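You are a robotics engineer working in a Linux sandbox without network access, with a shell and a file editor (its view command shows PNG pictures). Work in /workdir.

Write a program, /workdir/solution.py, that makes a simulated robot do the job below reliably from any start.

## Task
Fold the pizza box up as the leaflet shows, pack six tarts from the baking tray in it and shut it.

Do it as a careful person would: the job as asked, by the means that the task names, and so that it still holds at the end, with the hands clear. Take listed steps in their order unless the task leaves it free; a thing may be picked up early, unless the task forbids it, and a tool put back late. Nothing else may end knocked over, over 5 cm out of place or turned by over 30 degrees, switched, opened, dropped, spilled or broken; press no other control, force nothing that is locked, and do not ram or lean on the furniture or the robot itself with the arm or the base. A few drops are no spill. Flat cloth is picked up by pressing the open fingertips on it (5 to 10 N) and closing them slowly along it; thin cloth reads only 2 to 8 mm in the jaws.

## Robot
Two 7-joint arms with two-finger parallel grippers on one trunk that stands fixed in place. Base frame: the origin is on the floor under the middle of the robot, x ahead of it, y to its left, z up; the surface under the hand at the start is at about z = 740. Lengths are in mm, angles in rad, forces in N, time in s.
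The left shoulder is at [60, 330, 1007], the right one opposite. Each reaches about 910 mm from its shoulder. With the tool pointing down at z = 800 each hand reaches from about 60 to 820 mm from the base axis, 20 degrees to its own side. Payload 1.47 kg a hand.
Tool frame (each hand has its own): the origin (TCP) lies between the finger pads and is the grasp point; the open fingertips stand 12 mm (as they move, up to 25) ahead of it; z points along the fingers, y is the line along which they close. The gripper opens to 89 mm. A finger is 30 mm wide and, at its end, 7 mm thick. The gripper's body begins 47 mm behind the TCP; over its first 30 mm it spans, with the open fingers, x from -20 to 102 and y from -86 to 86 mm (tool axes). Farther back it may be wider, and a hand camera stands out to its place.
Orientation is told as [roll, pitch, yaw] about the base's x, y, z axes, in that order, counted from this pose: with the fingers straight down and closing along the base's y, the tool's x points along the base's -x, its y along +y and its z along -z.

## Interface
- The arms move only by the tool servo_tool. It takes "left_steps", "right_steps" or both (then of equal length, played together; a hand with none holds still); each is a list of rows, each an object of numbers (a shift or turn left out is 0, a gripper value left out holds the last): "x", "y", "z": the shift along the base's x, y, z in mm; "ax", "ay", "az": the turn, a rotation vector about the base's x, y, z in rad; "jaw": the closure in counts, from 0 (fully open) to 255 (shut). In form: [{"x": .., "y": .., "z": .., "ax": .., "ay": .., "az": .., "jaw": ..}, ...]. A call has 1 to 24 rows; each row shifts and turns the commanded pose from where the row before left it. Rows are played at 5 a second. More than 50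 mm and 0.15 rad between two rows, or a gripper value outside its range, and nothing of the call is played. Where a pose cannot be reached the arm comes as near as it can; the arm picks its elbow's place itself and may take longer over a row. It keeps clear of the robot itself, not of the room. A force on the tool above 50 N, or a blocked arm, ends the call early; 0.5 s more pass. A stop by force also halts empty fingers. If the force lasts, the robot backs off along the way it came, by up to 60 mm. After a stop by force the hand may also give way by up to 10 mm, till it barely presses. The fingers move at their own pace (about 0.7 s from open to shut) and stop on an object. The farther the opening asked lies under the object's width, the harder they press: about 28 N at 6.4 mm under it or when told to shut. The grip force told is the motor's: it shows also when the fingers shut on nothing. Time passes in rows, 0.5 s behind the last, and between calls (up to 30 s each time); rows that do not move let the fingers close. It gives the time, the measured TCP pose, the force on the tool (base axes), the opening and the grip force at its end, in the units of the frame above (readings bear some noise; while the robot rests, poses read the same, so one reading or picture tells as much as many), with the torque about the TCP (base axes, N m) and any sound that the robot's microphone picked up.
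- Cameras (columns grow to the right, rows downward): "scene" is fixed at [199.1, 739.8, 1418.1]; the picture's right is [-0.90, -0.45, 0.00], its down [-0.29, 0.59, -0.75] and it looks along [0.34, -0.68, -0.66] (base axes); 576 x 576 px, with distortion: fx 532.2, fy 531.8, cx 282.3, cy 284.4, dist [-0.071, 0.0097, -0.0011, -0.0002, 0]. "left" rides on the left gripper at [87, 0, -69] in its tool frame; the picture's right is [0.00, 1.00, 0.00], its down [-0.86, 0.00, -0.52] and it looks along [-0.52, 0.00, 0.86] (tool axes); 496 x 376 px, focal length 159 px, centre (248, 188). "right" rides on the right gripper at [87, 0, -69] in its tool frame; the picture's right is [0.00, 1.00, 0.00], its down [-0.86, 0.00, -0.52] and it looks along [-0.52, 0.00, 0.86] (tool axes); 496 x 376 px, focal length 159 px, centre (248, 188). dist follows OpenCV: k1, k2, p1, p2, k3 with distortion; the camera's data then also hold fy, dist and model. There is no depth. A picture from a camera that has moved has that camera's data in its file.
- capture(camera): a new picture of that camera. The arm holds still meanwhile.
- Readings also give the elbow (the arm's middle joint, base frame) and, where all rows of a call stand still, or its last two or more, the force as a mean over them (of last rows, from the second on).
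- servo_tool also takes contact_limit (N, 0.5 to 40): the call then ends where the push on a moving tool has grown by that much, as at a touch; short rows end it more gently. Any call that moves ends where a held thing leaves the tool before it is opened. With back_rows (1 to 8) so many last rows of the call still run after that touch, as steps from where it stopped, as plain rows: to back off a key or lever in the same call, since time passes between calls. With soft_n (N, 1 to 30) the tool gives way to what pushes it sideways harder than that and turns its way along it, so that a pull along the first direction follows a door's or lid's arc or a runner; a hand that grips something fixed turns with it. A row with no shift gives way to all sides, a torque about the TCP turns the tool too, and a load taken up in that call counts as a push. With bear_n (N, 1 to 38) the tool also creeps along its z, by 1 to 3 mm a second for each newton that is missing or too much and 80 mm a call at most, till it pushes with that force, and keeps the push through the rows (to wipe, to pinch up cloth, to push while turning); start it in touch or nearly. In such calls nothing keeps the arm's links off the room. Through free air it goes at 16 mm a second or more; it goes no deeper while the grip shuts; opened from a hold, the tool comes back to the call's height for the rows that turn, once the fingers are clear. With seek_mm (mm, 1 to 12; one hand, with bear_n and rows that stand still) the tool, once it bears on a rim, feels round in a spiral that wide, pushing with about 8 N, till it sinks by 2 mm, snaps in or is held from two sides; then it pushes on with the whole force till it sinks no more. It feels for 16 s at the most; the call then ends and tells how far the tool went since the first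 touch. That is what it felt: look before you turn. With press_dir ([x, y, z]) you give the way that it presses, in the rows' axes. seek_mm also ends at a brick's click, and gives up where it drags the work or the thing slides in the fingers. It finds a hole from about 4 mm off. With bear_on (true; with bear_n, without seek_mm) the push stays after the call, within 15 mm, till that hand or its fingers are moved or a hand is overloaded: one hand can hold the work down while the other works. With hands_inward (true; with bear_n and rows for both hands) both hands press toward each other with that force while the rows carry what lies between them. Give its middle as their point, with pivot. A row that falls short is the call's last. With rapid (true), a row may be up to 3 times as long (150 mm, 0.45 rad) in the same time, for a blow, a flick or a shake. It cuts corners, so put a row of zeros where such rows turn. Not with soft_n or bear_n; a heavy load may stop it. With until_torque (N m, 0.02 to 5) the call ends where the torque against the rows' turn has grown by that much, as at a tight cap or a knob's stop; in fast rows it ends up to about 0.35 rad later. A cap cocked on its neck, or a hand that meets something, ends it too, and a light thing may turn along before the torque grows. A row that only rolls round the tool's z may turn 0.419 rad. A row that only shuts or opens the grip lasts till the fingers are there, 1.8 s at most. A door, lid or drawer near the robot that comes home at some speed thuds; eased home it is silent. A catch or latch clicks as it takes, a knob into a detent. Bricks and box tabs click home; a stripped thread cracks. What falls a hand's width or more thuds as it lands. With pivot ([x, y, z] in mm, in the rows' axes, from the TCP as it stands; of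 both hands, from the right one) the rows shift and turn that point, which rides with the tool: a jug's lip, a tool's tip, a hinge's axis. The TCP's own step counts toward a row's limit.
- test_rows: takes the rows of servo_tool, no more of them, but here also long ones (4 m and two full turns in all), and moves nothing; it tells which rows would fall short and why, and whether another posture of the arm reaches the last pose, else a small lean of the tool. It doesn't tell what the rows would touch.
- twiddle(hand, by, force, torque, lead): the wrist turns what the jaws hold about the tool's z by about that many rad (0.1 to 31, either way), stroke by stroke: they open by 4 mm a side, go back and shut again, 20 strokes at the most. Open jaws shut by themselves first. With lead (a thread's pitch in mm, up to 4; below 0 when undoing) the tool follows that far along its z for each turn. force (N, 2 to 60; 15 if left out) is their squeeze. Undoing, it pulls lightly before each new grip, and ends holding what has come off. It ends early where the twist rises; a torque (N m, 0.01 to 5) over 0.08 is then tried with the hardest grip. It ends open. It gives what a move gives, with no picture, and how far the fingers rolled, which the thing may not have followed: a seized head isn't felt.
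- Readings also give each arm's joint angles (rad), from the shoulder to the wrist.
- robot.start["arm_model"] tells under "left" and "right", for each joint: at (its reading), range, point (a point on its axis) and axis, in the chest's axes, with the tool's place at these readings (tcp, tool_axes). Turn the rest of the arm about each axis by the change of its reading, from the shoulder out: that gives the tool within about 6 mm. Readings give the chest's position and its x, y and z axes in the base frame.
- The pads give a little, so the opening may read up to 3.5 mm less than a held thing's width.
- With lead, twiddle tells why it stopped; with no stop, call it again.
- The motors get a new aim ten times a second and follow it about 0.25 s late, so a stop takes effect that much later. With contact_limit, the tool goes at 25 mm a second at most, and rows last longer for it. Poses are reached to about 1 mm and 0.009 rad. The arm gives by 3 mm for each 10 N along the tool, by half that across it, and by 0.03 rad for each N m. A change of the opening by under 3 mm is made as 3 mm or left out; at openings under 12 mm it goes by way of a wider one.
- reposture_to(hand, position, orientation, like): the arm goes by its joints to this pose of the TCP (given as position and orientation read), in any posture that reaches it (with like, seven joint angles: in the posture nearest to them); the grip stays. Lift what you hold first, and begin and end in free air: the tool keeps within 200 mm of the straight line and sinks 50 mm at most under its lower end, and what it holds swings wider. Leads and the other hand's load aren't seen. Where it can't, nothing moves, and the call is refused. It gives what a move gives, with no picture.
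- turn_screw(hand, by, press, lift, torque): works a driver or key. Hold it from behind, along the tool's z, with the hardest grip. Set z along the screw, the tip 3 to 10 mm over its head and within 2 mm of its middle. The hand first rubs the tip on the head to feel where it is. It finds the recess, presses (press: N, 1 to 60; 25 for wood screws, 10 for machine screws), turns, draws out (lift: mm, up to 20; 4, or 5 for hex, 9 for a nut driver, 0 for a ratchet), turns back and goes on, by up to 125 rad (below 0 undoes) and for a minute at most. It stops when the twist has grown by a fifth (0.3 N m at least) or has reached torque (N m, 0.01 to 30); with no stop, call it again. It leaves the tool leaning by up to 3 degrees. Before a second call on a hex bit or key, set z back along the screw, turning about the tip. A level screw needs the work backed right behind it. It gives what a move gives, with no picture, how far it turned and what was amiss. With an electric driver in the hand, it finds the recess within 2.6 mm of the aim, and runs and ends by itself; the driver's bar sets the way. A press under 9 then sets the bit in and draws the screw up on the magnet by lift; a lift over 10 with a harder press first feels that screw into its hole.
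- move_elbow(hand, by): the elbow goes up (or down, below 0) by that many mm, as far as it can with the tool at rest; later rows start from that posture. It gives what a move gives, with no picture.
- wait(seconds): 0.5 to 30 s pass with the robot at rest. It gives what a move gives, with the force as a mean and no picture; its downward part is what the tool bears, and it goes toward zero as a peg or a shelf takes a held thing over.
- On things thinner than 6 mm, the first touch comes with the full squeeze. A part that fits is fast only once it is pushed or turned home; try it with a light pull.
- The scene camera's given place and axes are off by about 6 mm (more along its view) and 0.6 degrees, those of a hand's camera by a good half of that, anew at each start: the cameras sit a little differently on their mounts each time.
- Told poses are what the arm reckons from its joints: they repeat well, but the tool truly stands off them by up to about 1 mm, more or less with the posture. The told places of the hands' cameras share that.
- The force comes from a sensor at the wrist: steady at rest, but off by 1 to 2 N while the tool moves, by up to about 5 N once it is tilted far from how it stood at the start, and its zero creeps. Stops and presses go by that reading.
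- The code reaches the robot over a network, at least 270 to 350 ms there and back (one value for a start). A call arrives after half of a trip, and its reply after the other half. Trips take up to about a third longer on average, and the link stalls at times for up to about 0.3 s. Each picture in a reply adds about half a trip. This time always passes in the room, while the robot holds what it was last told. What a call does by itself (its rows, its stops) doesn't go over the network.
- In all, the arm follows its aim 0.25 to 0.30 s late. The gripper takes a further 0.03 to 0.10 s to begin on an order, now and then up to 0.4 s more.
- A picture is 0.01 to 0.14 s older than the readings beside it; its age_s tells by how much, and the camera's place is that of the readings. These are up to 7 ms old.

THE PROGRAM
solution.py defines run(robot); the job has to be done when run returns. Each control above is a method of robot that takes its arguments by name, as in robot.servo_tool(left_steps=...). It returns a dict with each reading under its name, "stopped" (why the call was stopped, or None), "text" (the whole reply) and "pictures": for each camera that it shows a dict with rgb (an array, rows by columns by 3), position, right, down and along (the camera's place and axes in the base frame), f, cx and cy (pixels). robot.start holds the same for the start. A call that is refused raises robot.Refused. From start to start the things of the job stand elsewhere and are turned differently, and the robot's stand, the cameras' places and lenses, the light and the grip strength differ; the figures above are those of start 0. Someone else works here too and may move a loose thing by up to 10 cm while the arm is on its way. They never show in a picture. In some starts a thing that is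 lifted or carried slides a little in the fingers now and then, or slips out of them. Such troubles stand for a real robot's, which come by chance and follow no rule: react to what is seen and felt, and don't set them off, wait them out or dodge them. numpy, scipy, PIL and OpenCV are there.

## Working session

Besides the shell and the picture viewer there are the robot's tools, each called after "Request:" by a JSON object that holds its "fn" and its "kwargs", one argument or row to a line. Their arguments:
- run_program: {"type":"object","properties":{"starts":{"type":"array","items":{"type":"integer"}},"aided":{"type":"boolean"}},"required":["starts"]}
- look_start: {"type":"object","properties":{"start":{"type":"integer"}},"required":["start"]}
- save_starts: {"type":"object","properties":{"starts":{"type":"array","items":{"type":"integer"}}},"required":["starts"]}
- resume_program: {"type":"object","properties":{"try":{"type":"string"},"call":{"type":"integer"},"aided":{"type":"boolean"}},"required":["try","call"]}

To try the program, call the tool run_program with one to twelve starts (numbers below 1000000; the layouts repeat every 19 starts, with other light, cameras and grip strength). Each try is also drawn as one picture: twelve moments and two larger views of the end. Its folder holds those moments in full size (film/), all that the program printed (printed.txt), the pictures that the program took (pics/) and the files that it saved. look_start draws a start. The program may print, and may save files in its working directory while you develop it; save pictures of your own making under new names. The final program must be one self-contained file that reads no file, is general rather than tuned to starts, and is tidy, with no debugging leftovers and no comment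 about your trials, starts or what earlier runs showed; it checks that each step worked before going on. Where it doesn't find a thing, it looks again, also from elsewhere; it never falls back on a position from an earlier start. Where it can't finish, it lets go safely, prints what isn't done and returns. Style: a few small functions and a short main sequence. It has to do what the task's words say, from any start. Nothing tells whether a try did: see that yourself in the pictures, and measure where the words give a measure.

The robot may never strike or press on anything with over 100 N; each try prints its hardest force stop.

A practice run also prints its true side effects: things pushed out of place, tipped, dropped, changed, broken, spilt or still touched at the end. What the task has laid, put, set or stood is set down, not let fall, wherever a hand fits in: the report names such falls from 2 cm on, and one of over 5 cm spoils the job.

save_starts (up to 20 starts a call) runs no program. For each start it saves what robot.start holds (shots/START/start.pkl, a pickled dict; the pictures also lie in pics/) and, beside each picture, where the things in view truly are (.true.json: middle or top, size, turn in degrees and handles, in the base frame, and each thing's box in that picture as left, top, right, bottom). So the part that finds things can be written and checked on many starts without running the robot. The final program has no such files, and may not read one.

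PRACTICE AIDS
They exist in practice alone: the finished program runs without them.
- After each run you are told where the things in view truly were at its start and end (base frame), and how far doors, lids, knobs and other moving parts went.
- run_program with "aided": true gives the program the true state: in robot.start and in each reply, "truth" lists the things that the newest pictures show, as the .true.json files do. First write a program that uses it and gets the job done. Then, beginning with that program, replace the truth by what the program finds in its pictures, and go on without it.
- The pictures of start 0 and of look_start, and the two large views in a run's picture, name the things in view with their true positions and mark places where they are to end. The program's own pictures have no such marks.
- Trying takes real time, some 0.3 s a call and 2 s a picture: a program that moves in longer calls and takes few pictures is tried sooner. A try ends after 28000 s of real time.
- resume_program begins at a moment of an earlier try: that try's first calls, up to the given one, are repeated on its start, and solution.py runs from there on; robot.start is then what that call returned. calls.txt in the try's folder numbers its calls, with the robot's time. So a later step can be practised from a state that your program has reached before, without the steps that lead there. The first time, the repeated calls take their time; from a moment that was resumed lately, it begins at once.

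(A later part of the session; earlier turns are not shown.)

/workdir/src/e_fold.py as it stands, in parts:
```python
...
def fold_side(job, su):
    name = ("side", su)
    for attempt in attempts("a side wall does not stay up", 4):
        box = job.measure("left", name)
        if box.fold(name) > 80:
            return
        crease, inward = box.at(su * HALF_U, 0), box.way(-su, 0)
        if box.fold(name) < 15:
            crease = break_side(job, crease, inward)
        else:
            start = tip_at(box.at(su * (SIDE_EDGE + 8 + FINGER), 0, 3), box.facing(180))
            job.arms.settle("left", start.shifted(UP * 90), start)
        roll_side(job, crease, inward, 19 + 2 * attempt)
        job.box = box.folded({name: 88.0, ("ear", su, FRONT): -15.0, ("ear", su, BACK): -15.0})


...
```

Request:
{"fn": "run_program", "kwargs": {
  "starts": [34,35,36,20,23,25],
  "aided": true
}}

```text
start 34: the program ran to its end; ended at 1081 s after 456 calls; force stops 0; side effects: none; picture: runs/093_start34/film.png
truly, at the start (base frame, mm): pizza box middle [562.0, 205.0, 741.0], turned -23.0 degrees; tart middle [611.0, -82.0, 754.0], turned -154.0 degrees; pizza box inside top [562.0, 206.0, 743.0], turned -23.0 degrees; tart middle [614.0, -165.0, 754.0], turned -97.0 degrees; tart middle [530.0, -168.0, 754.0], turned 149.0 degrees; tart middle [695.0, -79.0, 754.0], turned -40.0 degrees; tart middle [528.0, -85.0, 754.0], turned 92.0 degrees; tart middle [698.0, -162.0, 754.0], turned 17.0 degrees; pizza box left front ear middle [403.0, 134.0, 741.0], turned to -0.0 degrees (shut 90.0, open 0.0); pizza box left side middle [452.0, 251.0, 741.0], turned to 0.0 degrees (shut 90.0, open 0.0); pizza box front wall middle [513.0, 90.0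, 741.0], turned to -0.0 degrees (shut 90.0, open 0.0); pizza box wall top middle [503.0, 66.0, 741.0], turned to 0.0 degrees (shut 90.0, open 0.0); pizza box inner wall middle [493.0, 43.0, 741.0], turned to 0.0 degrees (shut 90.0, open 0.0); baking tray middle [613.0, -123.0, 744.0], turned 92.0 degrees; rinse arm middle [605.0, -310.0, 762.0], turned 0.0 degrees; pizza box left back ear middle [501.0, 365.0, 741.0], turned to 0.0 degrees (shut 90.0, open 0.0)
truly, at the end (base frame, mm): pizza box middle [439.0, 102.0, 741.0], turned 0.0 degrees; pizza box inside top [439.0, 104.0, 743.0], turned 0.0 degrees; pizza box wall top middle [438.0, 4.0, 786.0], turned to 92.3 degrees (shut 90.0, open 0.0); pizza box front wall middle [438.0, 1.0, 764.0], turned to 89.4 degrees (shut 90.0, open 0.0); pizza box inner wall middle [438.0, 8.0, 764.0], turned to 86.8 degrees (shut 90.0, open 0.0); pizza box lid flap middle [438.0, 12.0, 763.0], turned to 86.0 degrees (shut 90.0, open 0.0); pizza box lid middle [439.0, 109.0, 784.0], turned to 93.7 degrees (shut 90.0, open 0.0); pizza box left lid wing middle [346.0, 107.0, 766.0], turned to 87.7 degrees (shut 90.0, open 0.0); pizza box left side middle [342.0, 103.0, 764.0], turned to 90.0 degrees (shut 90.0, open 0.0); pizza box right lid wing middle [531.0, 106.0, 766.0], turned to 87.7 degrees (shut 90.0, open 0.0); pizza box right side middle [535.0, 102.0, 764.0], turned to 90.1 degrees (shut 90.0, open 0.0); pizza box left back ear middle [368.0, 201.0, 764.0], turned to 89.4 degrees (shut 90.0, open 0.0); pizza box back wall middle [439.0, 205.0, 764.0], turned to 87.9 degrees (shut 90.0, open 0.0); pizza box right back ear middle [510.0, 201.0, 764.0], turned to 89.6 degrees (shut 90.0, open 0.0); baking tray middle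 [613.0, -123.0, 744.0], turned 92.0 degrees; rinse arm middle [605.0, -310.0, 762.0], turned 0.0 degrees
truly, parts that move: pizza box left front ear turns from 90 (shut) to 0 (open) degrees: -0 at the start, -53.1 to 147.6 on the way, 89.6 at the end; pizza box left side turns from 90 (shut) to 0 (open) degrees: 0 at the start, 0 to 152.8 on the way, 90 at the end; pizza box front wall turns from 90 (shut) to 0 (open) degrees: -0 at the start, -0 to 90.7 on the way, 89.4 at the end; pizza box wall top turns from 90 (shut) to 0 (open) degrees: 0 at the start, 0 to 98.5 on the way, 92.3 at the end; pizza box inner wall turns from 90 (shut) to 0 (open) degrees: 0 at the start, 0 to 109.3 on the way, 86.8 at the end; pizza box left back ear turns from 90 (shut) to 0 (open) degrees: 0 at the start, -53.1 to 149.8 on the way, 89.4 at the end; pizza box right front ear turns from 90 (shut) to 0 (open) degrees: -0 at the start, -76 to 153.9 on the way, 89.6 at the end; pizza box back wall turns from 90 (shut) to 0 (open) degrees: -0 at the start, -2.4 to 90.6 on the way, 87.9 at the end
Letting go: a side wall does not stay up

start 35: the program ran to its end; ended at 934 s after 420 calls; force stops 0; side effects: none; picture: runs/093_start35/film.png
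truly, at the start (base frame, mm): pizza box middle [528.0, 144.0, 741.0], turned -20.0 degrees; tart middle [676.0, -207.0, 754.0], turned 18.0 degrees; pizza box inside top [529.0, 146.0, 743.0], turned -20.0 degrees; tart middle [588.0, -128.0, 754.0], turned -153.0 degrees; tart middle [592.0, -211.0, 754.0], turned -96.0 degrees; tart middle [504.0, -132.0, 754.0], turned 93.0 degrees; tart middle [672.0, -125.0, 754.0], turned -39.0 degrees; tart middle [508.0, -215.0, 754.0], turned 150.0 degrees; pizza box left side middle [416.0, 185.0, 741.0], turned to 0.0 degrees (shut 90.0, open 0.0); pizza box left front ear middle [373.0, 65.0, 741.0], turned to -0.0 degrees (shut 90.0, open 0.0); rinse arm middle [605.0, -360.0, 762.0], turned 0.0 degrees; pizza box front wall middle [486.0, 27.0, 741.0], turned to -0.0 degrees (shut 90.0, open 0.0); pizza box wall top middle [477.0, 3.0, 741.0], turned to 0.0 degrees (shut 90.0, open 0.0); pizza box left back ear middle [459.0, 301.0, 741.0], turned to 0.0 degrees (shut 90.0, open 0.0); wash nozzle middle [495.0, -515.0, 764.0], turned -90.0 degrees; wash arm middle [605.0, -435.0, 764.0], turned 0.0 degrees
truly, at the end (base frame, mm): pizza box middle [440.0, 61.0, 741.0], turned 0.0 degrees; tart middle [495.0, 106.0, 753.0], turned 93.0 degrees; pizza box inside top [440.0, 63.0, 743.0], turned 0.0 degrees; tart middle [385.0, 109.0, 753.0], turned 150.0 degrees; pizza box wall top middle [439.0, -37.0, 786.0], turned to 92.1 degrees (shut 90.0, open 0.0); pizza box front wall middle [439.0, -41.0, 764.0], turned to 89.4 degrees (shut 90.0, open 0.0); pizza box inner wall middle [439.0, -34.0, 764.0], turned to 87.0 degrees (shut 90.0, open 0.0); pizza box lid flap middle [439.0, -29.0, 762.0], turned to 85.0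 degrees (shut 90.0, open 0.0); pizza box lid middle [440.0, 68.0, 783.0], turned to 94.6 degrees (shut 90.0, open 0.0); pizza box right front ear middle [507.0, -37.0, 764.0], turned to 89.6 degrees (shut 90.0, open 0.0); pizza box left lid wing middle [347.0, 66.0, 765.0], turned to 87.7 degrees (shut 90.0, open 0.0); pizza box left side middle [343.0, 61.0, 764.0], turned to 90.2 degrees (shut 90.0, open 0.0); pizza box right lid wing middle [532.0, 65.0, 765.0], turned to 87.7 degrees (shut 90.0, open 0.0); pizza box right side middle [536.0, 61.0, 764.0], turned to 90.3 degrees (shut 90.0, open 0.0); pizza box left back ear middle [369.0, 160.0, 764.0], turned to 89.4 degrees (shut 90.0, open 0.0); pizza box back wall middle [440.0, 164.0, 764.0], turned to 87.3 degrees (shut 90.0, open 0.0)
truly, parts that move: pizza box left side turns from 90 (shut) to 0 (open) degrees: 0 at the start, 0 to 151.9 on the way, 90.2 at the end; pizza box left front ear turns from 90 (shut) to 0 (open) degrees: -0 at the start, -49.6 to 148.6 on the way, 89.6 at the end; pizza box front wall turns from 90 (shut) to 0 (open) degrees: -0 at the start, -0 to 90.7 on the way, 89.4 at the end; pizza box wall top turns from 90 (shut) to 0 (open) degrees: 0 at the start, 0 to 98.5 on the way, 92.1 at the end; pizza box left back ear turns from 90 (shut) to 0 (open) degrees: 0 at the start, -49.6 to 150.7 on the way, 89.4 at the end; pizza box inner wall turns from 90 (shut) to 0 (open) degrees: 0 at the start, 0 to 109.3 on the way, 87 at the end; pizza box back wall turns from 90 (shut) to 0 (open) degrees: -0 at the start, -2.4 to 90.6 on the way, 87.3 at the end; pizza box right front ear turns from 90 (shut) to 0 (open) degrees: -0 at the start, -71.9 to 153.2 on the way, 89.6 at the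 end

start 36: the program ran to its end; ended at 998 s after 423 calls; force stops 0; side effects: none; picture: runs/093_start36/film.png
truly, at the start (base frame, mm): pizza box middle [575.0, 205.0, 741.0], turned -23.0 degrees; tart middle [581.0, -73.0, 754.0], turned -154.0 degrees; pizza box inside top [576.0, 207.0, 743.0], turned -23.0 degrees; tart middle [583.0, -156.0, 754.0], turned -97.0 degrees; tart middle [499.0, -159.0, 754.0], turned 149.0 degrees; tart middle [667.0, -154.0, 754.0], turned 17.0 degrees; tart middle [665.0, -71.0, 754.0], turned -40.0 degrees; tart middle [497.0, -76.0, 754.0], turned 92.0 degrees; pizza box left front ear middle [416.0, 136.0, 741.0], turned to -0.0 degrees (shut 90.0, open 0.0); pizza box front wall middle [526.0, 91.0, 741.0], turned to -0.0 degrees (shut 90.0, open 0.0); pizza box wall top middle [516.0, 67.0, 741.0], turned to 0.0 degrees (shut 90.0, open 0.0); pizza box left side middle [466.0, 252.0, 741.0], turned to 0.0 degrees (shut 90.0, open 0.0); pizza box inner wall middle [506.0, 44.0, 741.0], turned to 0.0 degrees (shut 90.0, open 0.0); baking tray middle [582.0, -115.0, 744.0], turned 92.0 degrees; rinse arm middle [605.0, -310.0, 762.0], turned 0.0 degrees; pizza box right front ear middle [634.0, 42.0, 741.0], turned to -0.0 degrees (shut 90.0, open 0.0)
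truly, at the end (base frame, mm): pizza box middle [438.0, 115.0, 741.0], turned 0.0 degrees; tart middle [493.0, 164.0, 753.0], turned 92.0 degrees; pizza box inside top [438.0, 117.0, 743.0], turned 0.0 degrees; tart middle [383.0, 164.0, 753.0], turned 148.0 degrees; pizza box wall top middle [437.0, 16.0, 786.0], turned to 93.0 degrees (shut 90.0, open 0.0); pizza box front wall middle [437.0, 13.0, 764.0], turned to 89.4 degrees (shut 90.0, open 0.0); pizza box inner wall middle [437.0, 20.0, 764.0], turned to 86.1 degrees (shut 90.0, open 0.0); pizza box lid flap middle [437.0, 25.0, 762.0], turned to 85.0 degrees (shut 90.0, open 0.0); pizza box lid middle [438.0, 122.0, 783.0], turned to 94.6 degrees (shut 90.0, open 0.0); pizza box right front ear middle [505.0, 16.0, 764.0], turned to 89.6 degrees (shut 90.0, open 0.0); pizza box left lid wing middle [345.0, 120.0, 766.0], turned to 87.7 degrees (shut 90.0, open 0.0); pizza box left side middle [341.0, 115.0, 764.0], turned to 90.0 degrees (shut 90.0, open 0.0); pizza box right lid wing middle [530.0, 119.0, 766.0], turned to 87.7 degrees (shut 90.0, open 0.0); pizza box right side middle [534.0, 114.0, 764.0], turned to 90.0 degrees (shut 90.0, open 0.0); pizza box left back ear middle [367.0, 214.0, 764.0], turned to 89.4 degrees (shut 90.0, open 0.0); pizza box back wall middle [438.0, 217.0, 764.0], turned to 87.3 degrees (shut 90.0, open 0.0)
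truly, parts that move: pizza box left front ear turns from 90 (shut) to 0 (open) degrees: -0 at the start, -59 to 150.9 on the way, 89.6 at the end; pizza box front wall turns from 90 (shut) to 0 (open) degrees: -0 at the start, -0 to 90.7 on the way, 89.4 at the end; pizza box wall top turns from 90 (shut) to 0 (open) degrees: 0 at the start, 0 to 98.5 on the way, 93 at the end; pizza box left side turns from 90 (shut) to 0 (open) degrees: 0 at the start, 0 to 154.6 on the way, 90 at the end; pizza box inner wall turns from 90 (shut) to 0 (open) degrees: 0 at the start, 0 to 98.2 on the way, 86.1 at the end; pizza box right front ear turns from 90 (shut) to 0 (open) degrees: -0 at the start, -72.3 to 150.7 on the way, 89.6 at the end; pizza box back wall turns from 90 (shut) to 0 (open) degrees: -0 at the start, -2.4 to 90.5 on the way, 87.3 at the end; pizza box left back ear turns from 90 (shut) to 0 (open) degrees: 0 at the start, -59 to 150.2 on the way, 89.4 at the end

start 20: the program ran to its end; ended at 980 s after 412 calls; force stops 0; side effects: none; picture: runs/093_start20/film.png
truly, at the start (base frame, mm): pizza box middle [528.0, 202.0, 741.0], turned 25.0 degrees; tart middle [549.0, -77.0, 754.0], turned -155.0 degrees; pizza box inside top [527.0, 203.0, 743.0], turned 25.0 degrees; tart middle [551.0, -160.0, 754.0], turned -98.0 degrees; tart middle [467.0, -161.0, 754.0], turned 148.0 degrees; tart middle [635.0, -158.0, 754.0], turned 16.0 degrees; tart middle [465.0, -78.0, 754.0], turned 91.0 degrees; tart middle [633.0, -75.0, 754.0], turned -41.0 degrees; pizza box left side middle [420.0, 151.0, 741.0], turned to 0.0 degrees (shut 90.0, open 0.0); pizza box left front ear middle [475.0, 36.0, 741.0], turned to -0.0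 degrees (shut 90.0, open 0.0); pizza box left back ear middle [367.0, 262.0, 741.0], turned to 0.0 degrees (shut 90.0, open 0.0); pizza box front wall middle [581.0, 90.0, 741.0], turned to -0.0 degrees (shut 90.0, open 0.0); pizza box back wall middle [474.0, 314.0, 741.0], turned to -0.0 degrees (shut 90.0, open 0.0); rinse arm middle [605.0, -310.0, 762.0], turned 0.0 degrees; baking tray middle [550.0, -118.0, 744.0], turned 91.0 degrees; pizza box wall top middle [592.0, 66.0, 741.0], turned to 0.0 degrees (shut 90.0, open 0.0)
truly, at the end (base frame, mm): pizza box middle [436.0, 109.0, 741.0], turned 0.0 degrees; tart middle [492.0, 161.0, 753.0], turned 91.0 degrees; pizza box inside top [436.0, 111.0, 743.0], turned 0.0 degrees; tart middle [381.0, 157.0, 753.0], turned 148.0 degrees; pizza box wall top middle [436.0, 11.0, 786.0], turned to 92.0 degrees (shut 90.0, open 0.0); pizza box front wall middle [436.0, 7.0, 764.0], turned to 89.4 degrees (shut 90.0, open 0.0); pizza box inner wall middle [436.0, 15.0, 764.0], turned to 87.1 degrees (shut 90.0, open 0.0); pizza box lid flap middle [436.0, 19.0, 762.0], turned to 85.1 degrees (shut 90.0, open 0.0); pizza box lid middle [436.0, 116.0, 783.0], turned to 94.6 degrees (shut 90.0, open 0.0); pizza box right front ear middle [504.0, 11.0, 764.0], turned to 89.6 degrees (shut 90.0, open 0.0); pizza box left lid wing middle [344.0, 114.0, 766.0], turned to 87.7 degrees (shut 90.0, open 0.0); pizza box left side middle [340.0, 110.0, 764.0], turned to 90.1 degrees (shut 90.0, open 0.0); pizza box right lid wing middle [529.0, 114.0, 766.0], turned to 87.7 degrees (shut 90.0, open 0.0); pizza box right side middle [533.0, 109.0, 764.0], turned to 90.0 degrees (shut 90.0, open 0.0); pizza box left back ear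 middle [366.0, 208.0, 764.0], turned to 89.4 degrees (shut 90.0, open 0.0); pizza box back wall middle [437.0, 212.0, 764.0], turned to 87.3 degrees (shut 90.0, open 0.0)
truly, parts that move: pizza box left side turns from 90 (shut) to 0 (open) degrees: 0 at the start, 0 to 151.9 on the way, 90.1 at the end; pizza box left front ear turns from 90 (shut) to 0 (open) degrees: -0 at the start, -49.9 to 151.4 on the way, 89.6 at the end; pizza box left back ear turns from 90 (shut) to 0 (open) degrees: 0 at the start, -49.9 to 151.8 on the way, 89.4 at the end; pizza box front wall turns from 90 (shut) to 0 (open) degrees: -0 at the start, -0 to 90.7 on the way, 89.4 at the end; pizza box back wall turns from 90 (shut) to 0 (open) degrees: -0 at the start, -2.5 to 90.6 on the way, 87.3 at the end; pizza box wall top turns from 90 (shut) to 0 (open) degrees: 0 at the start, 0 to 98.5 on the way, 92 at the end; pizza box inner wall turns from 90 (shut) to 0 (open) degrees: 0 at the start, 0 to 109.3 on the way, 87.1 at the end; pizza box lid turns from 90 (shut) to 0 (open) degrees: 0 at the start, -1.4 to 94.6 on the way, 94.6 at the end

start 23: the program ran to its end; ended at 1056 s after 443 calls; force stops 0; side effects: none; picture: runs/093_start23/film.png
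truly, at the start (base frame, mm): pizza box middle [428.0, 122.0, 741.0], turned 25.0 degrees; tart middle [534.0, -142.0, 754.0], turned 80.0 degrees; pizza box inside top [428.0, 123.0, 743.0], turned 25.0 degrees; tart middle [601.0, -238.0, 754.0], turned -109.0 degrees; tart middle [699.0, -172.0, 754.0], turned -52.0 degrees; tart middle [616.0, -157.0, 754.0], turned -166.0 degrees; tart middle [684.0, -253.0, 754.0], turned 5.0 degrees; tart middle [519.0, -223.0, 754.0], turned 137.0 degrees; pizza box left side middle [320.0, 71.0, 741.0], turned to 0.0 degrees (shut 90.0, open 0.0); pizza box front wall middle [481.0, 9.0, 741.0], turned to -0.0 degrees (shut 90.0, open 0.0); pizza box left front ear middle [374.0, -44.0, 741.0], turned to -0.0 degrees (shut 90.0, open 0.0); pizza box wall top middle [492.0, -14.0, 741.0], turned to 0.0 degrees (shut 90.0, open 0.0); pizza box back wall middle [376.0, 234.0, 741.0], turned to -0.0 degrees (shut 90.0, open 0.0); pizza box left back ear middle [268.0, 183.0, 741.0], turned to 0.0 degrees (shut 90.0, open 0.0); pizza box inner wall middle [502.0, -37.0, 741.0], turned to 0.0 degrees (shut 90.0, open 0.0); pizza box right side middle [536.0, 172.0, 741.0], turned to 0.0 degrees (shut 90.0, open 0.0)
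truly, at the end (base frame, mm): pizza box middle [438.0, 38.0, 741.0], turned 0.0 degrees; tart middle [494.0, 89.0, 753.0], turned 136.0 degrees; pizza box inside top [438.0, 40.0, 743.0], turned 0.0 degrees; tart middle [382.0, 86.0, 753.0], turned 80.0 degrees; pizza box wall top middle [438.0, -61.0, 786.0], turned to 92.5 degrees (shut 90.0, open 0.0); pizza box front wall middle [438.0, -64.0, 764.0], turned to 89.4 degrees (shut 90.0, open 0.0); pizza box inner wall middle [438.0, -57.0, 764.0], turned to 86.6 degrees (shut 90.0, open 0.0); pizza box lid flap middle [438.0, -52.0, 762.0], turned to 85.0 degrees (shut 90.0, open 0.0); pizza box lid middle [438.0, 45.0, 783.0], turned to 94.6 degrees (shut 90.0, open 0.0); pizza box right front ear middle [506.0, -60.0, 764.0], turned to 89.6 degrees (shut 90.0, open 0.0); pizza box left lid wing middle [345.0, 42.0, 766.0], turned to 87.7 degrees (shut 90.0, open 0.0); pizza box left side middle [341.0, 37.0, 764.0], turned to 90.3 degrees (shut 90.0, open 0.0); pizza box right lid wing middle [530.0, 43.0, 766.0], turned to 87.7 degrees (shut 90.0, open 0.0); pizza box right side middle [534.0, 39.0, 764.0], turned to 90.1 degrees (shut 90.0, open 0.0); pizza box left back ear middle [366.0, 136.0, 764.0], turned to 89.4 degrees (shut 90.0, open 0.0); pizza box back wall middle [437.0, 141.0, 764.0], turned to 87.3 degrees (shut 90.0, open 0.0)
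truly, parts that move: pizza box left side turns from 90 (shut) to 0 (open) degrees: 0 at the start, 0 to 152.5 on the way, 90.3 at the end; pizza box front wall turns from 90 (shut) to 0 (open) degrees: -0 at the start, -0 to 90.7 on the way, 89.4 at the end; pizza box left front ear turns from 90 (shut) to 0 (open) degrees: -0 at the start, -51.9 to 151.6 on the way, 89.6 at the end; pizza box wall top turns from 90 (shut) to 0 (open) degrees: 0 at the start, 0 to 98.5 on the way, 92.5 at the end; pizza box back wall turns from 90 (shut) to 0 (open) degrees: -0 at the start, -2.5 to 90.6 on the way, 87.3 at the end; pizza box left back ear turns from 90 (shut) to 0 (open) degrees: 0 at the start, -51.9 to 150.3 on the way, 89.4 at the end; pizza box inner wall turns from 90 (shut) to 0 (open) degrees: 0 at the start, 0 to 108.7 on the way, 86.6 at the end; pizza box right side turns from 90 (shut) to 0 (open) degrees: 0 at the start, -0.1 to 159.2 on the way, 90.1 at the end

start 25: the program ran to its end; ended at 1036 s after 429 calls; force stops 0; side effects: none; picture: runs/093_start25/film.png
truly, at the start (base frame, mm): pizza box middle [473.0, 272.0, 742.0], turned 39.0 degrees; tart middle [678.0, 35.0, 754.0], turned -37.0 degrees; pizza box inside top [472.0, 274.0, 743.0], turned 39.0 degrees; tart middle [511.0, 20.0, 754.0], turned 95.0 degrees; tart middle [602.0, -55.0, 754.0], turned -94.0 degrees; tart middle [518.0, -62.0, 754.0], turned 152.0 degrees; tart middle [595.0, 27.0, 754.0], turned -151.0 degrees; tart middle [686.0, -48.0, 754.0], turned 20.0 degrees; pizza box left side middle [381.0, 197.0, 742.0], turned to 0.0 degrees (shut 90.0, open 0.0); pizza box left front ear middle [462.0, 99.0, 742.0], turned to 0.0 degrees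 (shut 90.0, open 0.0); pizza box front wall middle [552.0, 176.0, 741.0], turned to -0.0 degrees (shut 90.0, open 0.0); pizza box left back ear middle [303.0, 292.0, 742.0], turned to 0.0 degrees (shut 90.0, open 0.0); pizza box wall top middle [569.0, 156.0, 741.0], turned to -0.0 degrees (shut 90.0, open 0.0); pizza box back wall middle [395.0, 368.0, 741.0], turned to -0.0 degrees (shut 90.0, open 0.0); pizza box inner wall middle [585.0, 136.0, 741.0], turned to 0.0 degrees (shut 90.0, open 0.0); pizza box right side middle [566.0, 348.0, 741.0], turned to -0.0 degrees (shut 90.0, open 0.0)
truly, at the end (base frame, mm): pizza box middle [439.0, 219.0, 741.0], turned 0.0 degrees; pizza box inside top [439.0, 221.0, 743.0], turned 0.0 degrees; tart middle [383.0, 268.0, 753.0], turned 152.0 degrees; pizza box wall top middle [439.0, 121.0, 786.0], turned to 92.3 degrees (shut 90.0, open 0.0); pizza box front wall middle [438.0, 117.0, 764.0], turned to 89.4 degrees (shut 90.0, open 0.0); pizza box inner wall middle [439.0, 124.0, 764.0], turned to 86.8 degrees (shut 90.0, open 0.0); pizza box lid flap middle [439.0, 129.0, 762.0], turned to 85.0 degrees (shut 90.0, open 0.0); pizza box lid middle [439.0, 226.0, 783.0], turned to 94.6 degrees (shut 90.0, open 0.0); pizza box left lid wing middle [346.0, 224.0, 765.0], turned to 87.7 degrees (shut 90.0, open 0.0); pizza box left side middle [343.0, 220.0, 764.0], turned to 90.2 degrees (shut 90.0, open 0.0); pizza box right lid wing middle [532.0, 223.0, 765.0], turned to 87.7 degrees (shut 90.0, open 0.0); pizza box right side middle [535.0, 219.0, 764.0], turned to 90.2 degrees (shut 90.0, open 0.0); pizza box left back ear middle [369.0, 318.0, 764.0], turned to 89.4 degrees (shut 90.0, open 0.0); pizza box back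 wall middle [439.0, 322.0, 764.0], turned to 87.3 degrees (shut 90.0, open 0.0); pizza box right back ear middle [510.0, 317.0, 764.0], turned to 89.4 degrees (shut 90.0, open 0.0); baking tray middle [598.0, -14.0, 744.0], turned 95.0 degrees
truly, parts that move: pizza box left side turns from 90 (shut) to 0 (open) degrees: 0 at the start, 0 to 152.1 on the way, 90.2 at the end; pizza box left front ear turns from 90 (shut) to 0 (open) degrees: 0 at the start, -50.5 to 153 on the way, 89.6 at the end; pizza box front wall turns from 90 (shut) to 0 (open) degrees: -0 at the start, -0 to 90.8 on the way, 89.4 at the end; pizza box left back ear turns from 90 (shut) to 0 (open) degrees: 0 at the start, -50.5 to 150.4 on the way, 89.4 at the end; pizza box wall top turns from 90 (shut) to 0 (open) degrees: -0 at the start, -0 to 98.5 on the way, 92.3 at the end; pizza box back wall turns from 90 (shut) to 0 (open) degrees: -0 at the start, -2.4 to 90.6 on the way, 87.3 at the end; pizza box inner wall turns from 90 (shut) to 0 (open) degrees: 0 at the start, 0 to 109.8 on the way, 86.8 at the end; pizza box right side turns from 90 (shut) to 0 (open) degrees: -0 at the start, -0.1 to 159 on the way, 90.2 at the end
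```

```bash
cd /workdir && ./sm 093; awk '/=== STEP 1/,/=== STEP 2/' runs/093_start34/log.txt | cut -c1-170
```

```text
## /workdir/runs/093_start20 0@0 1@60 2@105 3@158 4@194 5@224 6@265 7@268 8@388 
=== DONE 412 {'box': '436,109,741,y0,t0', 'LS': 90, 'LB': 89, 'LF': 91, 'RS': 89, 'RB': 89, 'RF': 90, 'IW': 86, 'WT': 92, 'FW': 89, 'BW': 88, 'LID': 9
## /workdir/runs/093_start23 0@0 1@67 2@112 3@173 4@208 5@238 6@279 7@282 8@401 
=== DONE 443 {'box': '438,38,741,y0,t0', 'LS': 90, 'LB': 90, 'LF': 90, 'RS': 89, 'RB': 89, 'RF': 91, 'IW': 86, 'WT': 92, 'FW': 89, 'BW': 88, 'LID': 94
## /workdir/runs/093_start25 0@0 1@86 2@131 3@176 4@213 5@243 6@284 7@287 8@405 
=== DONE 429 {'box': '439,219,741,y0,t0', 'LS': 90, 'LB': 90, 'LF': 91, 'RS': 89, 'RB': 89, 'RF': 91, 'IW': 86, 'WT': 92, 'FW': 89, 'BW': 86, 'LID': 9
## /workdir/runs/093_start34 0@0 1@38 2@159 3@203 4@239 5@269 6@310 7@313 8@432 
PRINT Letting go: a side wall does not stay up
=== DONE 456 {'box': '439,102,741,y0,t0', 'LS': 90, 'LB': 90, 'LF': 90, 'RS': 90, 'RB': 90, 'RF': 91, 'IW': 86, 'WT': 92, 'FW': 89, 'BW': 88, 'LID': 9
## /workdir/runs/093_start35 0@0 1@38 2@84 3@129 4@165 5@195 6@236 7@239 8@396 
=== DONE 420 {'box': '440,61,741,y0,t0', 'LS': 90, 'LB': 90, 'LF': 91, 'RS': 90, 'RB': 89, 'RF': 91, 'IW': 86, 'WT': 92, 'FW': 89, 'BW': 87, 'LID': 94
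## /workdir/runs/093_start36 0@0 1@62 2@107 3@152 4@189 5@219 6@260 7@263 8@399 
=== DONE 423 {'box': '438,115,741,y0,t0', 'LS': 90, 'LB': 90, 'LF': 91, 'RS': 90, 'RB': 89, 'RF': 90, 'IW': 85, 'WT': 94, 'FW': 89, 'BW': 87, 'LID': 9
=== STEP 1 fold the sides up call 38
39  L 537,423,895 F0,0,0 w7.6    
40  R 424,121,889 F0,0,0 w8.8    
41 cap right    
   MEAS right 493.8,216.7,y-17.0  err -0.2 -0.3 0.0  q0.89
42  R 493,161,852 F0,1,-2 w8.8    
43  R 494,161,775 F0,1,-2 w8.8    
44  R 491,160,770 F2,1,25 w9.2    box=494,217,741,y-17,t0
45  R 491,160,770 F1,2,30 w9.2    
46  L 494,353,892 F0,0,0 w7.6    
47 cap left    
   MEAS left 494.5,217.1,y-17.0  err 0.5 0.1 0.0  q0.79
48  L 494,353,892 F0,0,0 w7.6    
49 cap left    
   MEAS left 494.9,217.0,y-16.9  err 0.9 0.0 0.1 ('side', -1)=1 q0.77
50  L 339,264,772 F0,0,0 w7.6    
51  L 339,264,764 F0,0,3 w7.9    
52  L 344,262,764 F-12,4,6 w7.6 R 490,161,770 F8,-1,30 w10.8    
53  L 361,256,801 F-15,7,11 w7.6 R 489,161,769 F12,-2,30 w11.5    LS=54
54  L 336,264,767 F-0,0,0 w7.6 R 490,161,770 F0,2,30 w10.1    LS=23
55  L 351,311,767 F0,0,0 w7.6 R 489,161,770 F7,-1,30 w10.4    
56  L 416,291,793 F-6,2,1 w7.9    LS=121
57  L 426,288,785 F-12,3,14 w7.9    LB=-23 LF=-23 LS=145
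58  L 426,288,784 F-11,3,12 w7.9    LB=-29 LF=-29 LS=147
59  L 427,288,783 F-10,2,12 w7.9    LB=-33 LF=-33
60  L 427,288,782 F-10,2,12 w7.9    LB=-40 LF=-40 LS=150
61 wait    LB=-53 LF=-53 LS=153
62  L 381,303,855 F0,0,0 w7.6    LB=-28 LF=-28 LS=91
63  R 489,161,770 F0,3,30 w9.5    
64  L 494,353,889 F0,0,0 w7.6    
65 cap left    
   MEAS left 494.5,217.3,y-17.2  err 0.5 0.3 -0.2 ('side', -1)=88 q0.76
66  L 538,339,889 F0,-0,0 w7.6    
67 cap left    
   MEAS left 494.2,216.8,y-17.1  err 0.2 -0.2 -0.1 ('side', 1)=24 q0.73
68  L 651,168,767 F0,0,0 w7.6    
69  L 666,215,767 F0,0,0 w7.6 R 490,161,770 F-8,7,29 w4.0    
70  L 597,237,790 F0,0,0 w7.6    
71  L 584,241,775 F0,0,0 w7.6    box=495,217,741,y-17,t0
72  L 581,242,770 F0,0,0 w7.6    
73  L 579,243,767 F1,-2,3 w7.6    
74  L 579,243,766 F2,-2,10 w7.6    
75 wait    
76  L 636,225,851 F0,0,0 w7.6    
77  R 490,160,770 F1,3,30 w3.6    
78  L 538,339,889 F0,-1,0 w7.6    
79 cap left    
   MEAS left 495.1,216.6,y-17.1  err 0.1 -0.4 -0.1 ('side', 1)=23 q0.72
80  L 654,167,767 F0,0,0 w7.6    
81  L 666,215,768 F0,0,0 w7.6 R 491,160,770 F-7,7,29 w3.2    
82  L 596,238,790 F0,-1,0 w7.6    box=495,216,741,y-17,t0
83  L 583,242,775 F0,0,0 w7.6    
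84  L 580,243,770 F0,-0,0 w7.6    
85  L 578,244,767 F1,-1,2 w7.6    
86  L 578,244,767 F2,-2,9 w7.6    
87 wait    box=496,216,741,y-17,t0
88  L 635,226,852 F0,0,0 w7.6    
89  R 491,160,770 F1,1,30 w2.9    
90  L 536,340,889 F0,0,0 w7.6    
91 cap left    
   MEAS left 495.6,215.6,y-17.0  err -0.4 -0.4 0.0 ('side', 1)=24 q0.71
92  L 652,167,767 F0,0,0 w7.6    
93  L 667,215,768 F0,0,0 w7.6 R 492,160,770 F-7,5,30 w2.3    
94  L 598,237,790 F0,-0,0 w7.6    
95  L 584,240,776 F-1,0,0 w7.6    
96  L 582,241,771 F0,0,0 w7.6    
97  L 579,242,767 F0,0,2 w7.6    
98  L 579,242,767 F2,-1,8 w7.6    
99 wait    
100  L 637,224,852 F0,0,0 w7.6    
101  R 492,159,770 F2,1,30 w2.3    
102  L 538,337,890 F0,-1,0 w7.6    
103 cap left    
   MEAS left 496.2,215.4,y-17.0  err 0.2 -0.6 0.0 ('side', 1)=22 q0.72
104  L 654,167,768 F0,0,0 w7.6    
105  L 667,214,767 F0,-1,0 w7.6 R 492,159,770 F-5,6,29 w2.0    
106  L 598,235,789 F0,-1,0 w7.6    box=497,215,741,y-17,t0
107  L 585,239,775 F0,0,0 w7.6    
108  L 582,241,771 F0,0,0 w7.6    
109  L 580,241,767 F1,-2,2 w7.9    
110  L 580,242,767 F3,-2,10 w7.6    
111 wait    
112  L 638,224,852 F0,-0,0 w7.6    
113  R 492,159,769 F3,1,30 w1.6    
PRINT Letting go: a side wall does not stay up
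114  L 638,223,854 F0,0,0 w7.6    
115  L 637,223,944 F0,0,0 w7.6    
116  R 491,158,771 F1,0,-2 w2.0 STOP row 4 (right): held thing left tool; comman   
117  L 637,223,944 F0,-1,0 w7.6 R 492,158,771 F0,0,-2 w2.0    
118  R 472,96,939 F1,0,-2 w2.0    
119  L 538,421,894 F0,0,0 w7.6    
120  R 425,121,890 F0,0,0 w7.9    
121 cap right    
   MEAS right 496.4,214.3,y-16.9  err -0.6 -0.7 0.1  q0.87
122  R 494,159,851 F0,1,-1 w7.9    
123  R 494,159,775 F1,0,-2 w7.9    
124  R 494,158,770 F3,2,22 w7.9    
125  R 494,158,770 F2,2,30 w7.9    
126  L 495,350,890 F0,0,0 w7.6    
127 cap left    
   MEAS left 496.8,214.9,y-16.8  err -0.2 -0.1 0.2  q0.65
128  L 495,350,890 F0,0,0 w7.6    
129 cap left    
   MEAS left 496.8,214.9,y-16.9  err -0.2 -0.1 0.1 ('side', -1)=87 q0.65
130  L 539,337,889 F0,0,0 w7.6    
131 cap left    
   MEAS left 496.4,214.6,y-16.9  err -0.6 -0.4 0.1 ('side', 1)=23 q0.70
132  L 654,166,767 F0,0,0 w7.6    
133  L 668,215,767 F0,0,0 w7.6 R 495,158,770 F-5,6,28 w8.8    
134  L 598,235,789 F0,0,0 w7.6    
135  L 585,238,776 F0,0,0 w7.6    
136  L 582,240,771 F0,0,0 w7.6    
137  L 580,241,767 F1,-1,2 w7.6    box=497,214,741,y-17,t0
138  L 579,241,767 F4,-1,7 w7.6    
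139 wait    
140  L 637,223,852 F0,0,0 w7.6    
141  R 495,157,770 F2,2,30 w7.9    
142  L 539,336,890 F0,0,0 w7.6    
143 cap left    
   MEAS left 496.4,213.9,y-16.9  err -0.6 -0.1 0.1 ('side', 1)=1 q0.78
144  L 652,165,769 F0,0,0 w7.6    
145  L 652,167,764 F1,0,1 w7.6    
146  L 645,169,764 F7,-3,8 w7.6 R 495,157,770 F-3,6,28 w8.5    
147  L 630,174,798 F16,-6,9 w7.6 R 495,157,770 F-8,8,28 w9.2    RS=48 box=496,214,741,y-17,t0
148  L 654,167,767 F0,0,0 w7.6 R 494,157,770 F2,0,30 w7.9    RS=21
149  L 667,215,767 F0,0,0 w7.6 R 495,157,770 F-5,5,29 w8.8    
150  L 600,235,793 F5,-2,3 w7.6    RS=124
151  L 592,237,786 F8,-3,10 w7.6    RB=-15 RF=-15 RS=142
152  L 591,238,785 F9,-3,15 w7.6    RB=-24 RF=-24 RS=146
153  L 590,238,783 F9,-3,17 w7.6    RB=-37 RF=-37 RS=149
154  L 587,239,778 F9,-3,14 w7.6    RB=-72 RF=-72 RS=159
155 wait    RB=-76 RF=-76 box=496,214,741,y-16,t0
156  L 636,224,852 F0,0,0 w7.6    RB=-43 RF=-43 RS=96
157  R 494,157,770 F2,2,30 w7.6    
158  L 538,337,891 F0,0,0 w7.6    
159 cap left    
   MEAS left 496.3,213.1,y-16.1  err 0.3 -0.9 -0.1 ('side', 1)=89 q0.75
=== STEP 2 fold the ears in call 159
```

```bash
cd /workdir && awk '/=== STEP 7/,/=== DONE/' runs/093_start34/log.txt | grep -E "T\(|STEP|MEAS|LID|FL=|STOP" | cut -c1-200
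```

```text
=== STEP 7 pack the tarts call 313
   MEAS right 439.7,101.3,y0.1  err 1.7 -1.7 0.1  q0.88
329  R 529,-85,824 F1,0,0 w46.1 g1.8    T(527,-86,808) 
330  R 495,151,797 F1,0,0 w46.1 g2.0    T(493,151,781) BW=32
331  R 495,151,768 F1,0,0 w46.1 g2.0 STOP row 7 (right): force on tool changed by as    T(494,152,753) 
335  R 399,-8,1010 F1,1,0 w7.9    LID=3
   MEAS right 439.7,101.0,y0.1  err 1.7 -2.0 0.1  q0.93
348  R 531,-168,825 F1,1,0 w45.5 g2.0    T(530,-168,808) 
349  R 383,151,798 F1,1,0 w45.5 g3.1    T(382,152,781) 
350  R 383,152,769 F1,0,1 w45.5 g2.8 STOP row 7 (right): force on tool changed by as    T(382,152,753) 
   MEAS right 440.1,101.0,y0.1  err 2.1 -2.0 0.1  q0.86
367  R 613,-82,824 F1,1,0 w45.5 g2.7    T(612,-83,808) 
368  R 441,130,798 F1,1,0 w45.5 g2.0    T(440,130,781) 
369  R 440,130,769 F1,1,0 w45.5 g2.7 STOP row 7 (right): force on tool changed by as    T(439,131,753) 
   MEAS right 439.9,101.3,y0.0  err 1.9 -1.7 0.0  q0.89
386  R 615,-166,824 F1,1,0 w46.1 g2.8    T(613,-166,808) 
387  R 495,75,797 F2,1,0 w46.1 g1.8    T(494,75,781) 
388  R 494,75,768 F1,1,1 w46.1 g2.2 STOP row 7 (right): force on tool changed by as    T(493,75,753) 
   MEAS right 440.1,100.9,y0.2  err 2.1 -2.1 0.2  q0.91
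405  R 698,-79,825 F2,0,0 w45.5 g3.0    T(696,-79,808) 
406  R 385,76,798 F2,0,0 w45.5 g2.6    T(383,77,781) 
407  R 384,77,770 F1,0,0 w45.5 g2.8 STOP row 7 (right): force on tool changed by as    T(382,77,753) 
   MEAS right 439.6,101.3,y0.1  err 1.6 -1.7 0.1  q0.87
424  R 700,-162,824 F1,0,0 w45.5 g2.5    T(698,-163,807) 
425  R 440,56,798 F1,0,0 w45.5 g2.6    T(438,56,781) 
426  R 440,56,769 F1,0,0 w45.5 g2.6 STOP row 7 (right): force on tool changed by as    T(437,56,753) 
   MEAS right 439.6,101.1,y0.1  err 1.6 -1.9 0.1  q0.88
=== STEP 8 shut the lid call 432
   MEAS right 439.9,101.1,y0.1  err 1.9 -1.9 0.1  q0.84
439  L 439,139,880 F0,0,2 w0.0    LID=47
440  L 439,141,853 F-1,-1,1 w0.0    LID=59 RW=88
442  L 439,176,820 F0,-1,1 w85.7    LID=64
444  L 439,172,806 F-1,0,2 w85.7 R 439,-27,863 F1,1,-1 w59.9    LID=73
445  R 440,28,850 F2,-3,-1 w60.8    BW=86 FL=106 LID=77 box=439,103,741,y0,t0
446  L 440,171,803 F0,3,4 w86.4 R 440,27,842 F1,-2,-2 w60.8    LID=80
447  L 439,171,800 F0,2,4 w86.4 R 440,25,835 F2,-2,-2 w60.8    FL=104
448  L 439,170,797 F-2,3,8 w87.7 R 440,23,832 F1,-2,-3 w60.8    FL=100 LID=83
449  R 439,-22,850 F1,1,-1 w59.9    BW=88 FL=91
450  L 439,171,796 F0,0,1 w85.7 STOP row 3 (left): held thing left tool; command   LID=86
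451  L 440,170,785 F-1,0,2 w85.7 R 439,-22,850 F2,0,-1 w59.9    FL=86 LID=94 box=439,102,741,y0,t0
   MEAS right 440.5,100.9,y0.2  err 1.5 -1.1 0.2  q0.90
=== DONE 456 {'box': '439,102,741,y0,t0', 'LS': 90, 'LB': 90, 'LF': 90, 'RS': 90, 'RB': 90, 'RF': 91, 'IW': 86, 'WT': 92, 'FW': 89, 'BW': 88, 'LID': 94, 'FL': 86, 'RW': 88, 'LW': 87}
```

```bash
cd /workdir && sed -i 's/        if box.fold(name) < 15:/        if box.fold(name) < 45:/' src/e_fold.py && ./mk "RESUME=('093_start34',1)" "STOP=2" "_bs0=break_side
def break_side(job,crease,inward):
    c1=_bs0(job,crease,inward); job.arms.go('left',job.arms.aim['left'].shifted(UP*90)); job.measure('left'); c2=_bs0(job,crease,inward); log('CREASE',crease,c1,c2); return c2"
```

```text
(no output)
```

Request:
{"fn": "resume_program", "kwargs": {
  "try": "093_start34",
  "call": 38,
  "aided": true
}}

```text
start 34: the program ran to its end; ended at 241 s after 61 calls; force stops 0; side effects: pizza box is still touched; picture: runs/094_start34/film.png
truly, at the start (base frame, mm): pizza box middle [562.0, 205.0, 741.0], turned -23.0 degrees; tart middle [611.0, -82.0, 754.0], turned -154.0 degrees; pizza box inside top [562.0, 206.0, 743.0], turned -23.0 degrees; tart middle [614.0, -165.0, 754.0], turned -97.0 degrees; tart middle [530.0, -168.0, 754.0], turned 149.0 degrees; tart middle [695.0, -79.0, 754.0], turned -40.0 degrees; tart middle [528.0, -85.0, 754.0], turned 92.0 degrees; tart middle [698.0, -162.0, 754.0], turned 17.0 degrees; pizza box left front ear middle [403.0, 134.0, 741.0], turned to -0.0 degrees (shut 90.0, open 0.0); pizza box left side middle [452.0, 251.0, 741.0], turned to 0.0 degrees (shut 90.0, open 0.0); pizza box front wall middle [513.0, 90.0, 741.0], turned to -0.0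 degrees (shut 90.0, open 0.0); pizza box wall top middle [503.0, 66.0, 741.0], turned to 0.0 degrees (shut 90.0, open 0.0); pizza box inner wall middle [493.0, 43.0, 741.0], turned to 0.0 degrees (shut 90.0, open 0.0); baking tray middle [613.0, -123.0, 744.0], turned 92.0 degrees; rinse arm middle [605.0, -310.0, 762.0], turned 0.0 degrees; pizza box left back ear middle [501.0, 365.0, 741.0], turned to 0.0 degrees (shut 90.0, open 0.0)
truly, at the end (base frame, mm): pizza box middle [493.0, 217.0, 741.0], turned -17.0 degrees; tart middle [611.0, -82.0, 754.0], turned -154.0 degrees; pizza box inside top [494.0, 219.0, 743.0], turned -17.0 degrees; tart middle [614.0, -165.0, 754.0], turned -97.0 degrees; tart middle [695.0, -79.0, 754.0], turned -40.0 degrees; tart middle [698.0, -162.0, 754.0], turned 17.0 degrees; pizza box front wall middle [457.0, 98.0, 742.0], turned to 0.1 degrees (shut 90.0, open 0.0); pizza box right side middle [584.0, 190.0, 764.0], turned to 94.8 degrees (shut 90.0, open 0.0); pizza box wall top middle [450.0, 73.0, 742.0], turned to 0.0 degrees (shut 90.0, open 0.0); pizza box right front ear middle [567.0, 70.0, 765.0], turned to -40.5 degrees (shut 90.0, open 0.0); pizza box left side middle [402.0, 245.0, 764.0], turned to 93.4 degrees (shut 90.0, open 0.0); pizza box inner wall middle [442.0, 49.0, 742.0], turned to -0.0 degrees (shut 90.0, open 0.0); pizza box left front ear middle [351.0, 133.0, 765.0], turned to -35.8 degrees (shut 90.0, open 0.0); pizza box back wall middle [529.0, 336.0, 742.0], turned to 0.1 degrees (shut 90.0, open 0.0); pizza box right back ear middle [633.0, 298.0, 765.0], turned to -40.6 degrees (shut 90.0, open 0.0); pizza box left back ear middle [422.0, 363.0, 765.0], turned to -35.8 degrees (shut 90.0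, open 0.0)
truly, parts that move: pizza box left front ear turns from 90 (shut) to 0 (open) degrees: -0 at the start, -64.8 to 0.1 on the way, -35.8 at the end; pizza box left side turns from 90 (shut) to 0 (open) degrees: 0 at the start, 0 to 156.4 on the way, 93.4 at the end; pizza box front wall turns from 90 (shut) to 0 (open) degrees: -0 at the start, -0 to 0.1 on the way, 0.1 at the end; pizza box wall top turns from 90 (shut) to 0 (open) degrees: 0 at the start, 0 to 0 on the way, 0 at the end; pizza box inner wall turns from 90 (shut) to 0 (open) degrees: 0 at the start, 0 to 0 on the way, -0 at the end; pizza box left back ear turns from 90 (shut) to 0 (open) degrees: 0 at the start, -64.7 to 0.3 on the way, -35.8 at the end; pizza box right front ear turns from 90 (shut) to 0 (open) degrees: -0 at the start, -72.1 to -0 on the way, -40.5 at the end; pizza box back wall turns from 90 (shut) to 0 (open) degrees: -0 at the start, -0 to 0.1 on the way, 0.1 at the end
```

```bash
cd /workdir && ./lg | cut -c1-150
```

```text
/workdir/runs/094_start34
=== STEP 1 fold the sides up call 38
39  L 537,423,896 F0,0,0 w7.6    T(611,-82,754) T(614,-165,754) T(530,-168,754) T(695,-79,754) T(528,-85,754) T(698,-162,754) box=494,217,742,y-17,t0
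40  R 424,122,890 F0,0,0 w8.8    
41 cap right    
   MEAS right 493.8,216.7,y-17.0  err -0.2 -0.3 0.0  q0.90
42  R 493,161,851 F0,0,-1 w8.8    
43  R 493,160,775 F1,1,-2 w8.8    
44  R 492,161,770 F1,3,24 w8.8    box=494,217,741,y-17,t0
45  R 491,161,770 F2,2,29 w9.2    
46  L 494,353,891 F0,0,0 w7.6    
47 cap left    
   MEAS left 494.7,217.0,y-16.9  err 0.7 0.0 0.1  q0.79
48  L 495,353,891 F0,0,0 w7.6    
49 cap left    
   MEAS left 495.0,217.0,y-16.9  err 1.0 -0.0 0.1 ('side', -1)=0 q0.77
50  L 339,264,772 F0,0,0 w7.6    
51  L 338,264,764 F0,0,3 w7.6    
52  L 344,262,764 F-11,4,6 w7.6 R 490,162,770 F8,-2,30 w10.8    
53  L 361,257,801 F-14,5,10 w7.6 R 489,162,770 F11,-3,30 w11.5    LS=54
54  L 336,265,767 F0,-0,0 w7.6 R 490,161,770 F1,2,30 w10.1    LS=24
55  L 335,264,857 F0,0,0 w7.6    
56  L 494,352,889 F0,0,0 w7.6    
57 cap left    
   MEAS left 494.5,216.7,y-16.9  err 0.5 -0.3 0.1  q0.78
58  L 338,263,769 F0,0,0 w7.6    
59  L 339,264,764 F0,1,2 w7.6    
60  L 347,261,764 F-6,3,2 w7.6 R 489,162,769 F8,-2,31 w10.4    
61  L 367,255,798 F-4,1,-3 w7.9 R 488,162,769 F12,-3,29 w11.5    LS=65
62  L 339,264,767 F0,0,0 w7.6 R 490,162,770 F1,2,30 w10.1    LS=30
CREASE [402.7 245.1 740. ] [401.9 245.1 740.1] [404.9 244.4 740. ]
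63  L 354,311,768 F0,-0,0 w7.6 R 489,162,770 F9,-3,30 w10.8    
64  L 419,291,794 F-6,1,0 w7.6    LS=126
65  L 429,288,785 F-13,4,15 w7.6    LB=-30 LF=-30 LS=148
66  L 430,288,783 F-10,3,10 w7.6    LB=-44 LF=-44 LS=151
67  L 430,288,782 F-8,3,9 w7.6    LB=-50 LF=-50
68  L 431,288,781 F-8,3,9 w7.6    LB=-58 LF=-58 LS=155
69 wait    LB=-65 LF=-65
70  L 384,302,856 F0,0,0 w7.6    LB=-36 LF=-36 LS=93
71  R 489,162,770 F0,3,29 w10.1    
72  L 494,352,889 F0,0,0 w7.6    
73 cap left    
   MEAS left 494.6,217.0,y-17.1  err 0.6 0.0 -0.1 ('side', -1)=90 q0.71
74  L 537,338,889 F0,0,0 w7.6    
75 cap left    
   MEAS left 493.4,216.7,y-17.2  err -0.6 -0.3 -0.2 ('side', 1)=0 q0.70
76  L 648,168,770 F0,0,0 w7.6    
77  L 649,168,764 F0,0,3 w7.6    
78  L 642,171,764 F7,-3,10 w7.6 R 492,161,770 F-4,6,29 w9.2    
79  L 627,175,798 F16,-6,9 w7.6 R 492,161,770 F-8,7,28 w10.1    RS=48 box=493,217,741,y-17,t0
80  L 651,168,766 F0,0,0 w7.6 R 490,161,770 F1,1,30 w8.8    RS=21
81  L 651,168,855 F0,0,0 w7.6    
82  L 494,352,888 F0,-0,0 w7.6    
83 cap left    
   MEAS left 493.7,217.4,y-16.8  err 0.7 0.4 0.2  q0.74
84  L 650,169,768 F-0,0,0 w7.6    
85  L 648,168,764 F0,0,3 w7.6    
86  L 641,171,764 F6,-3,10 w7.6 R 491,161,770 F-5,5,30 w9.2    
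87  L 619,178,789 F6,-2,2 w7.6 R 492,161,770 F-9,7,28 w10.1    RS=63
88  L 649,168,767 F0,-0,0 w7.6 R 490,161,770 F0,0,30 w8.8    RS=29
CREASE [585.6 188.3 740. ] [584.9 189.1 739.8] [584.3 188.9 739.8]
89  L 663,215,767 F0,-1,0 w7.6 R 492,161,770 F-7,5,29 w9.2    
90  L 597,237,791 F6,-2,0 w7.9    RS=126
91  L 590,239,785 F9,-4,11 w7.6    RB=-16 RF=-16 RS=142
92  L 589,239,784 F10,-4,14 w7.6    RB=-25 RF=-25 RS=146
93  L 588,240,783 F9,-4,16 w7.6    RB=-33 RF=-33 RS=148
94  L 586,240,780 F10,-4,12 w7.6    RB=-54 RF=-54 RS=154
95 wait    RB=-72 RF=-72 RS=159
96  L 634,226,851 F0,0,0 w7.6    RB=-41 RF=-40 RS=95
97  R 491,161,770 F0,0,31 w8.5    
98  L 536,339,889 F0,-1,0 w7.6    
99 cap left    
   MEAS left 493.9,216.9,y-16.4  err 0.9 -0.1 0.6 ('side', 1)=89 q0.72
=== DONE 99 {'box': '493,217,741,y-17,t0', 'LS': 93, 'LB': -36, 'LF': -36, 'RS': 95, 'RB': -41, 'RF': -40}
```

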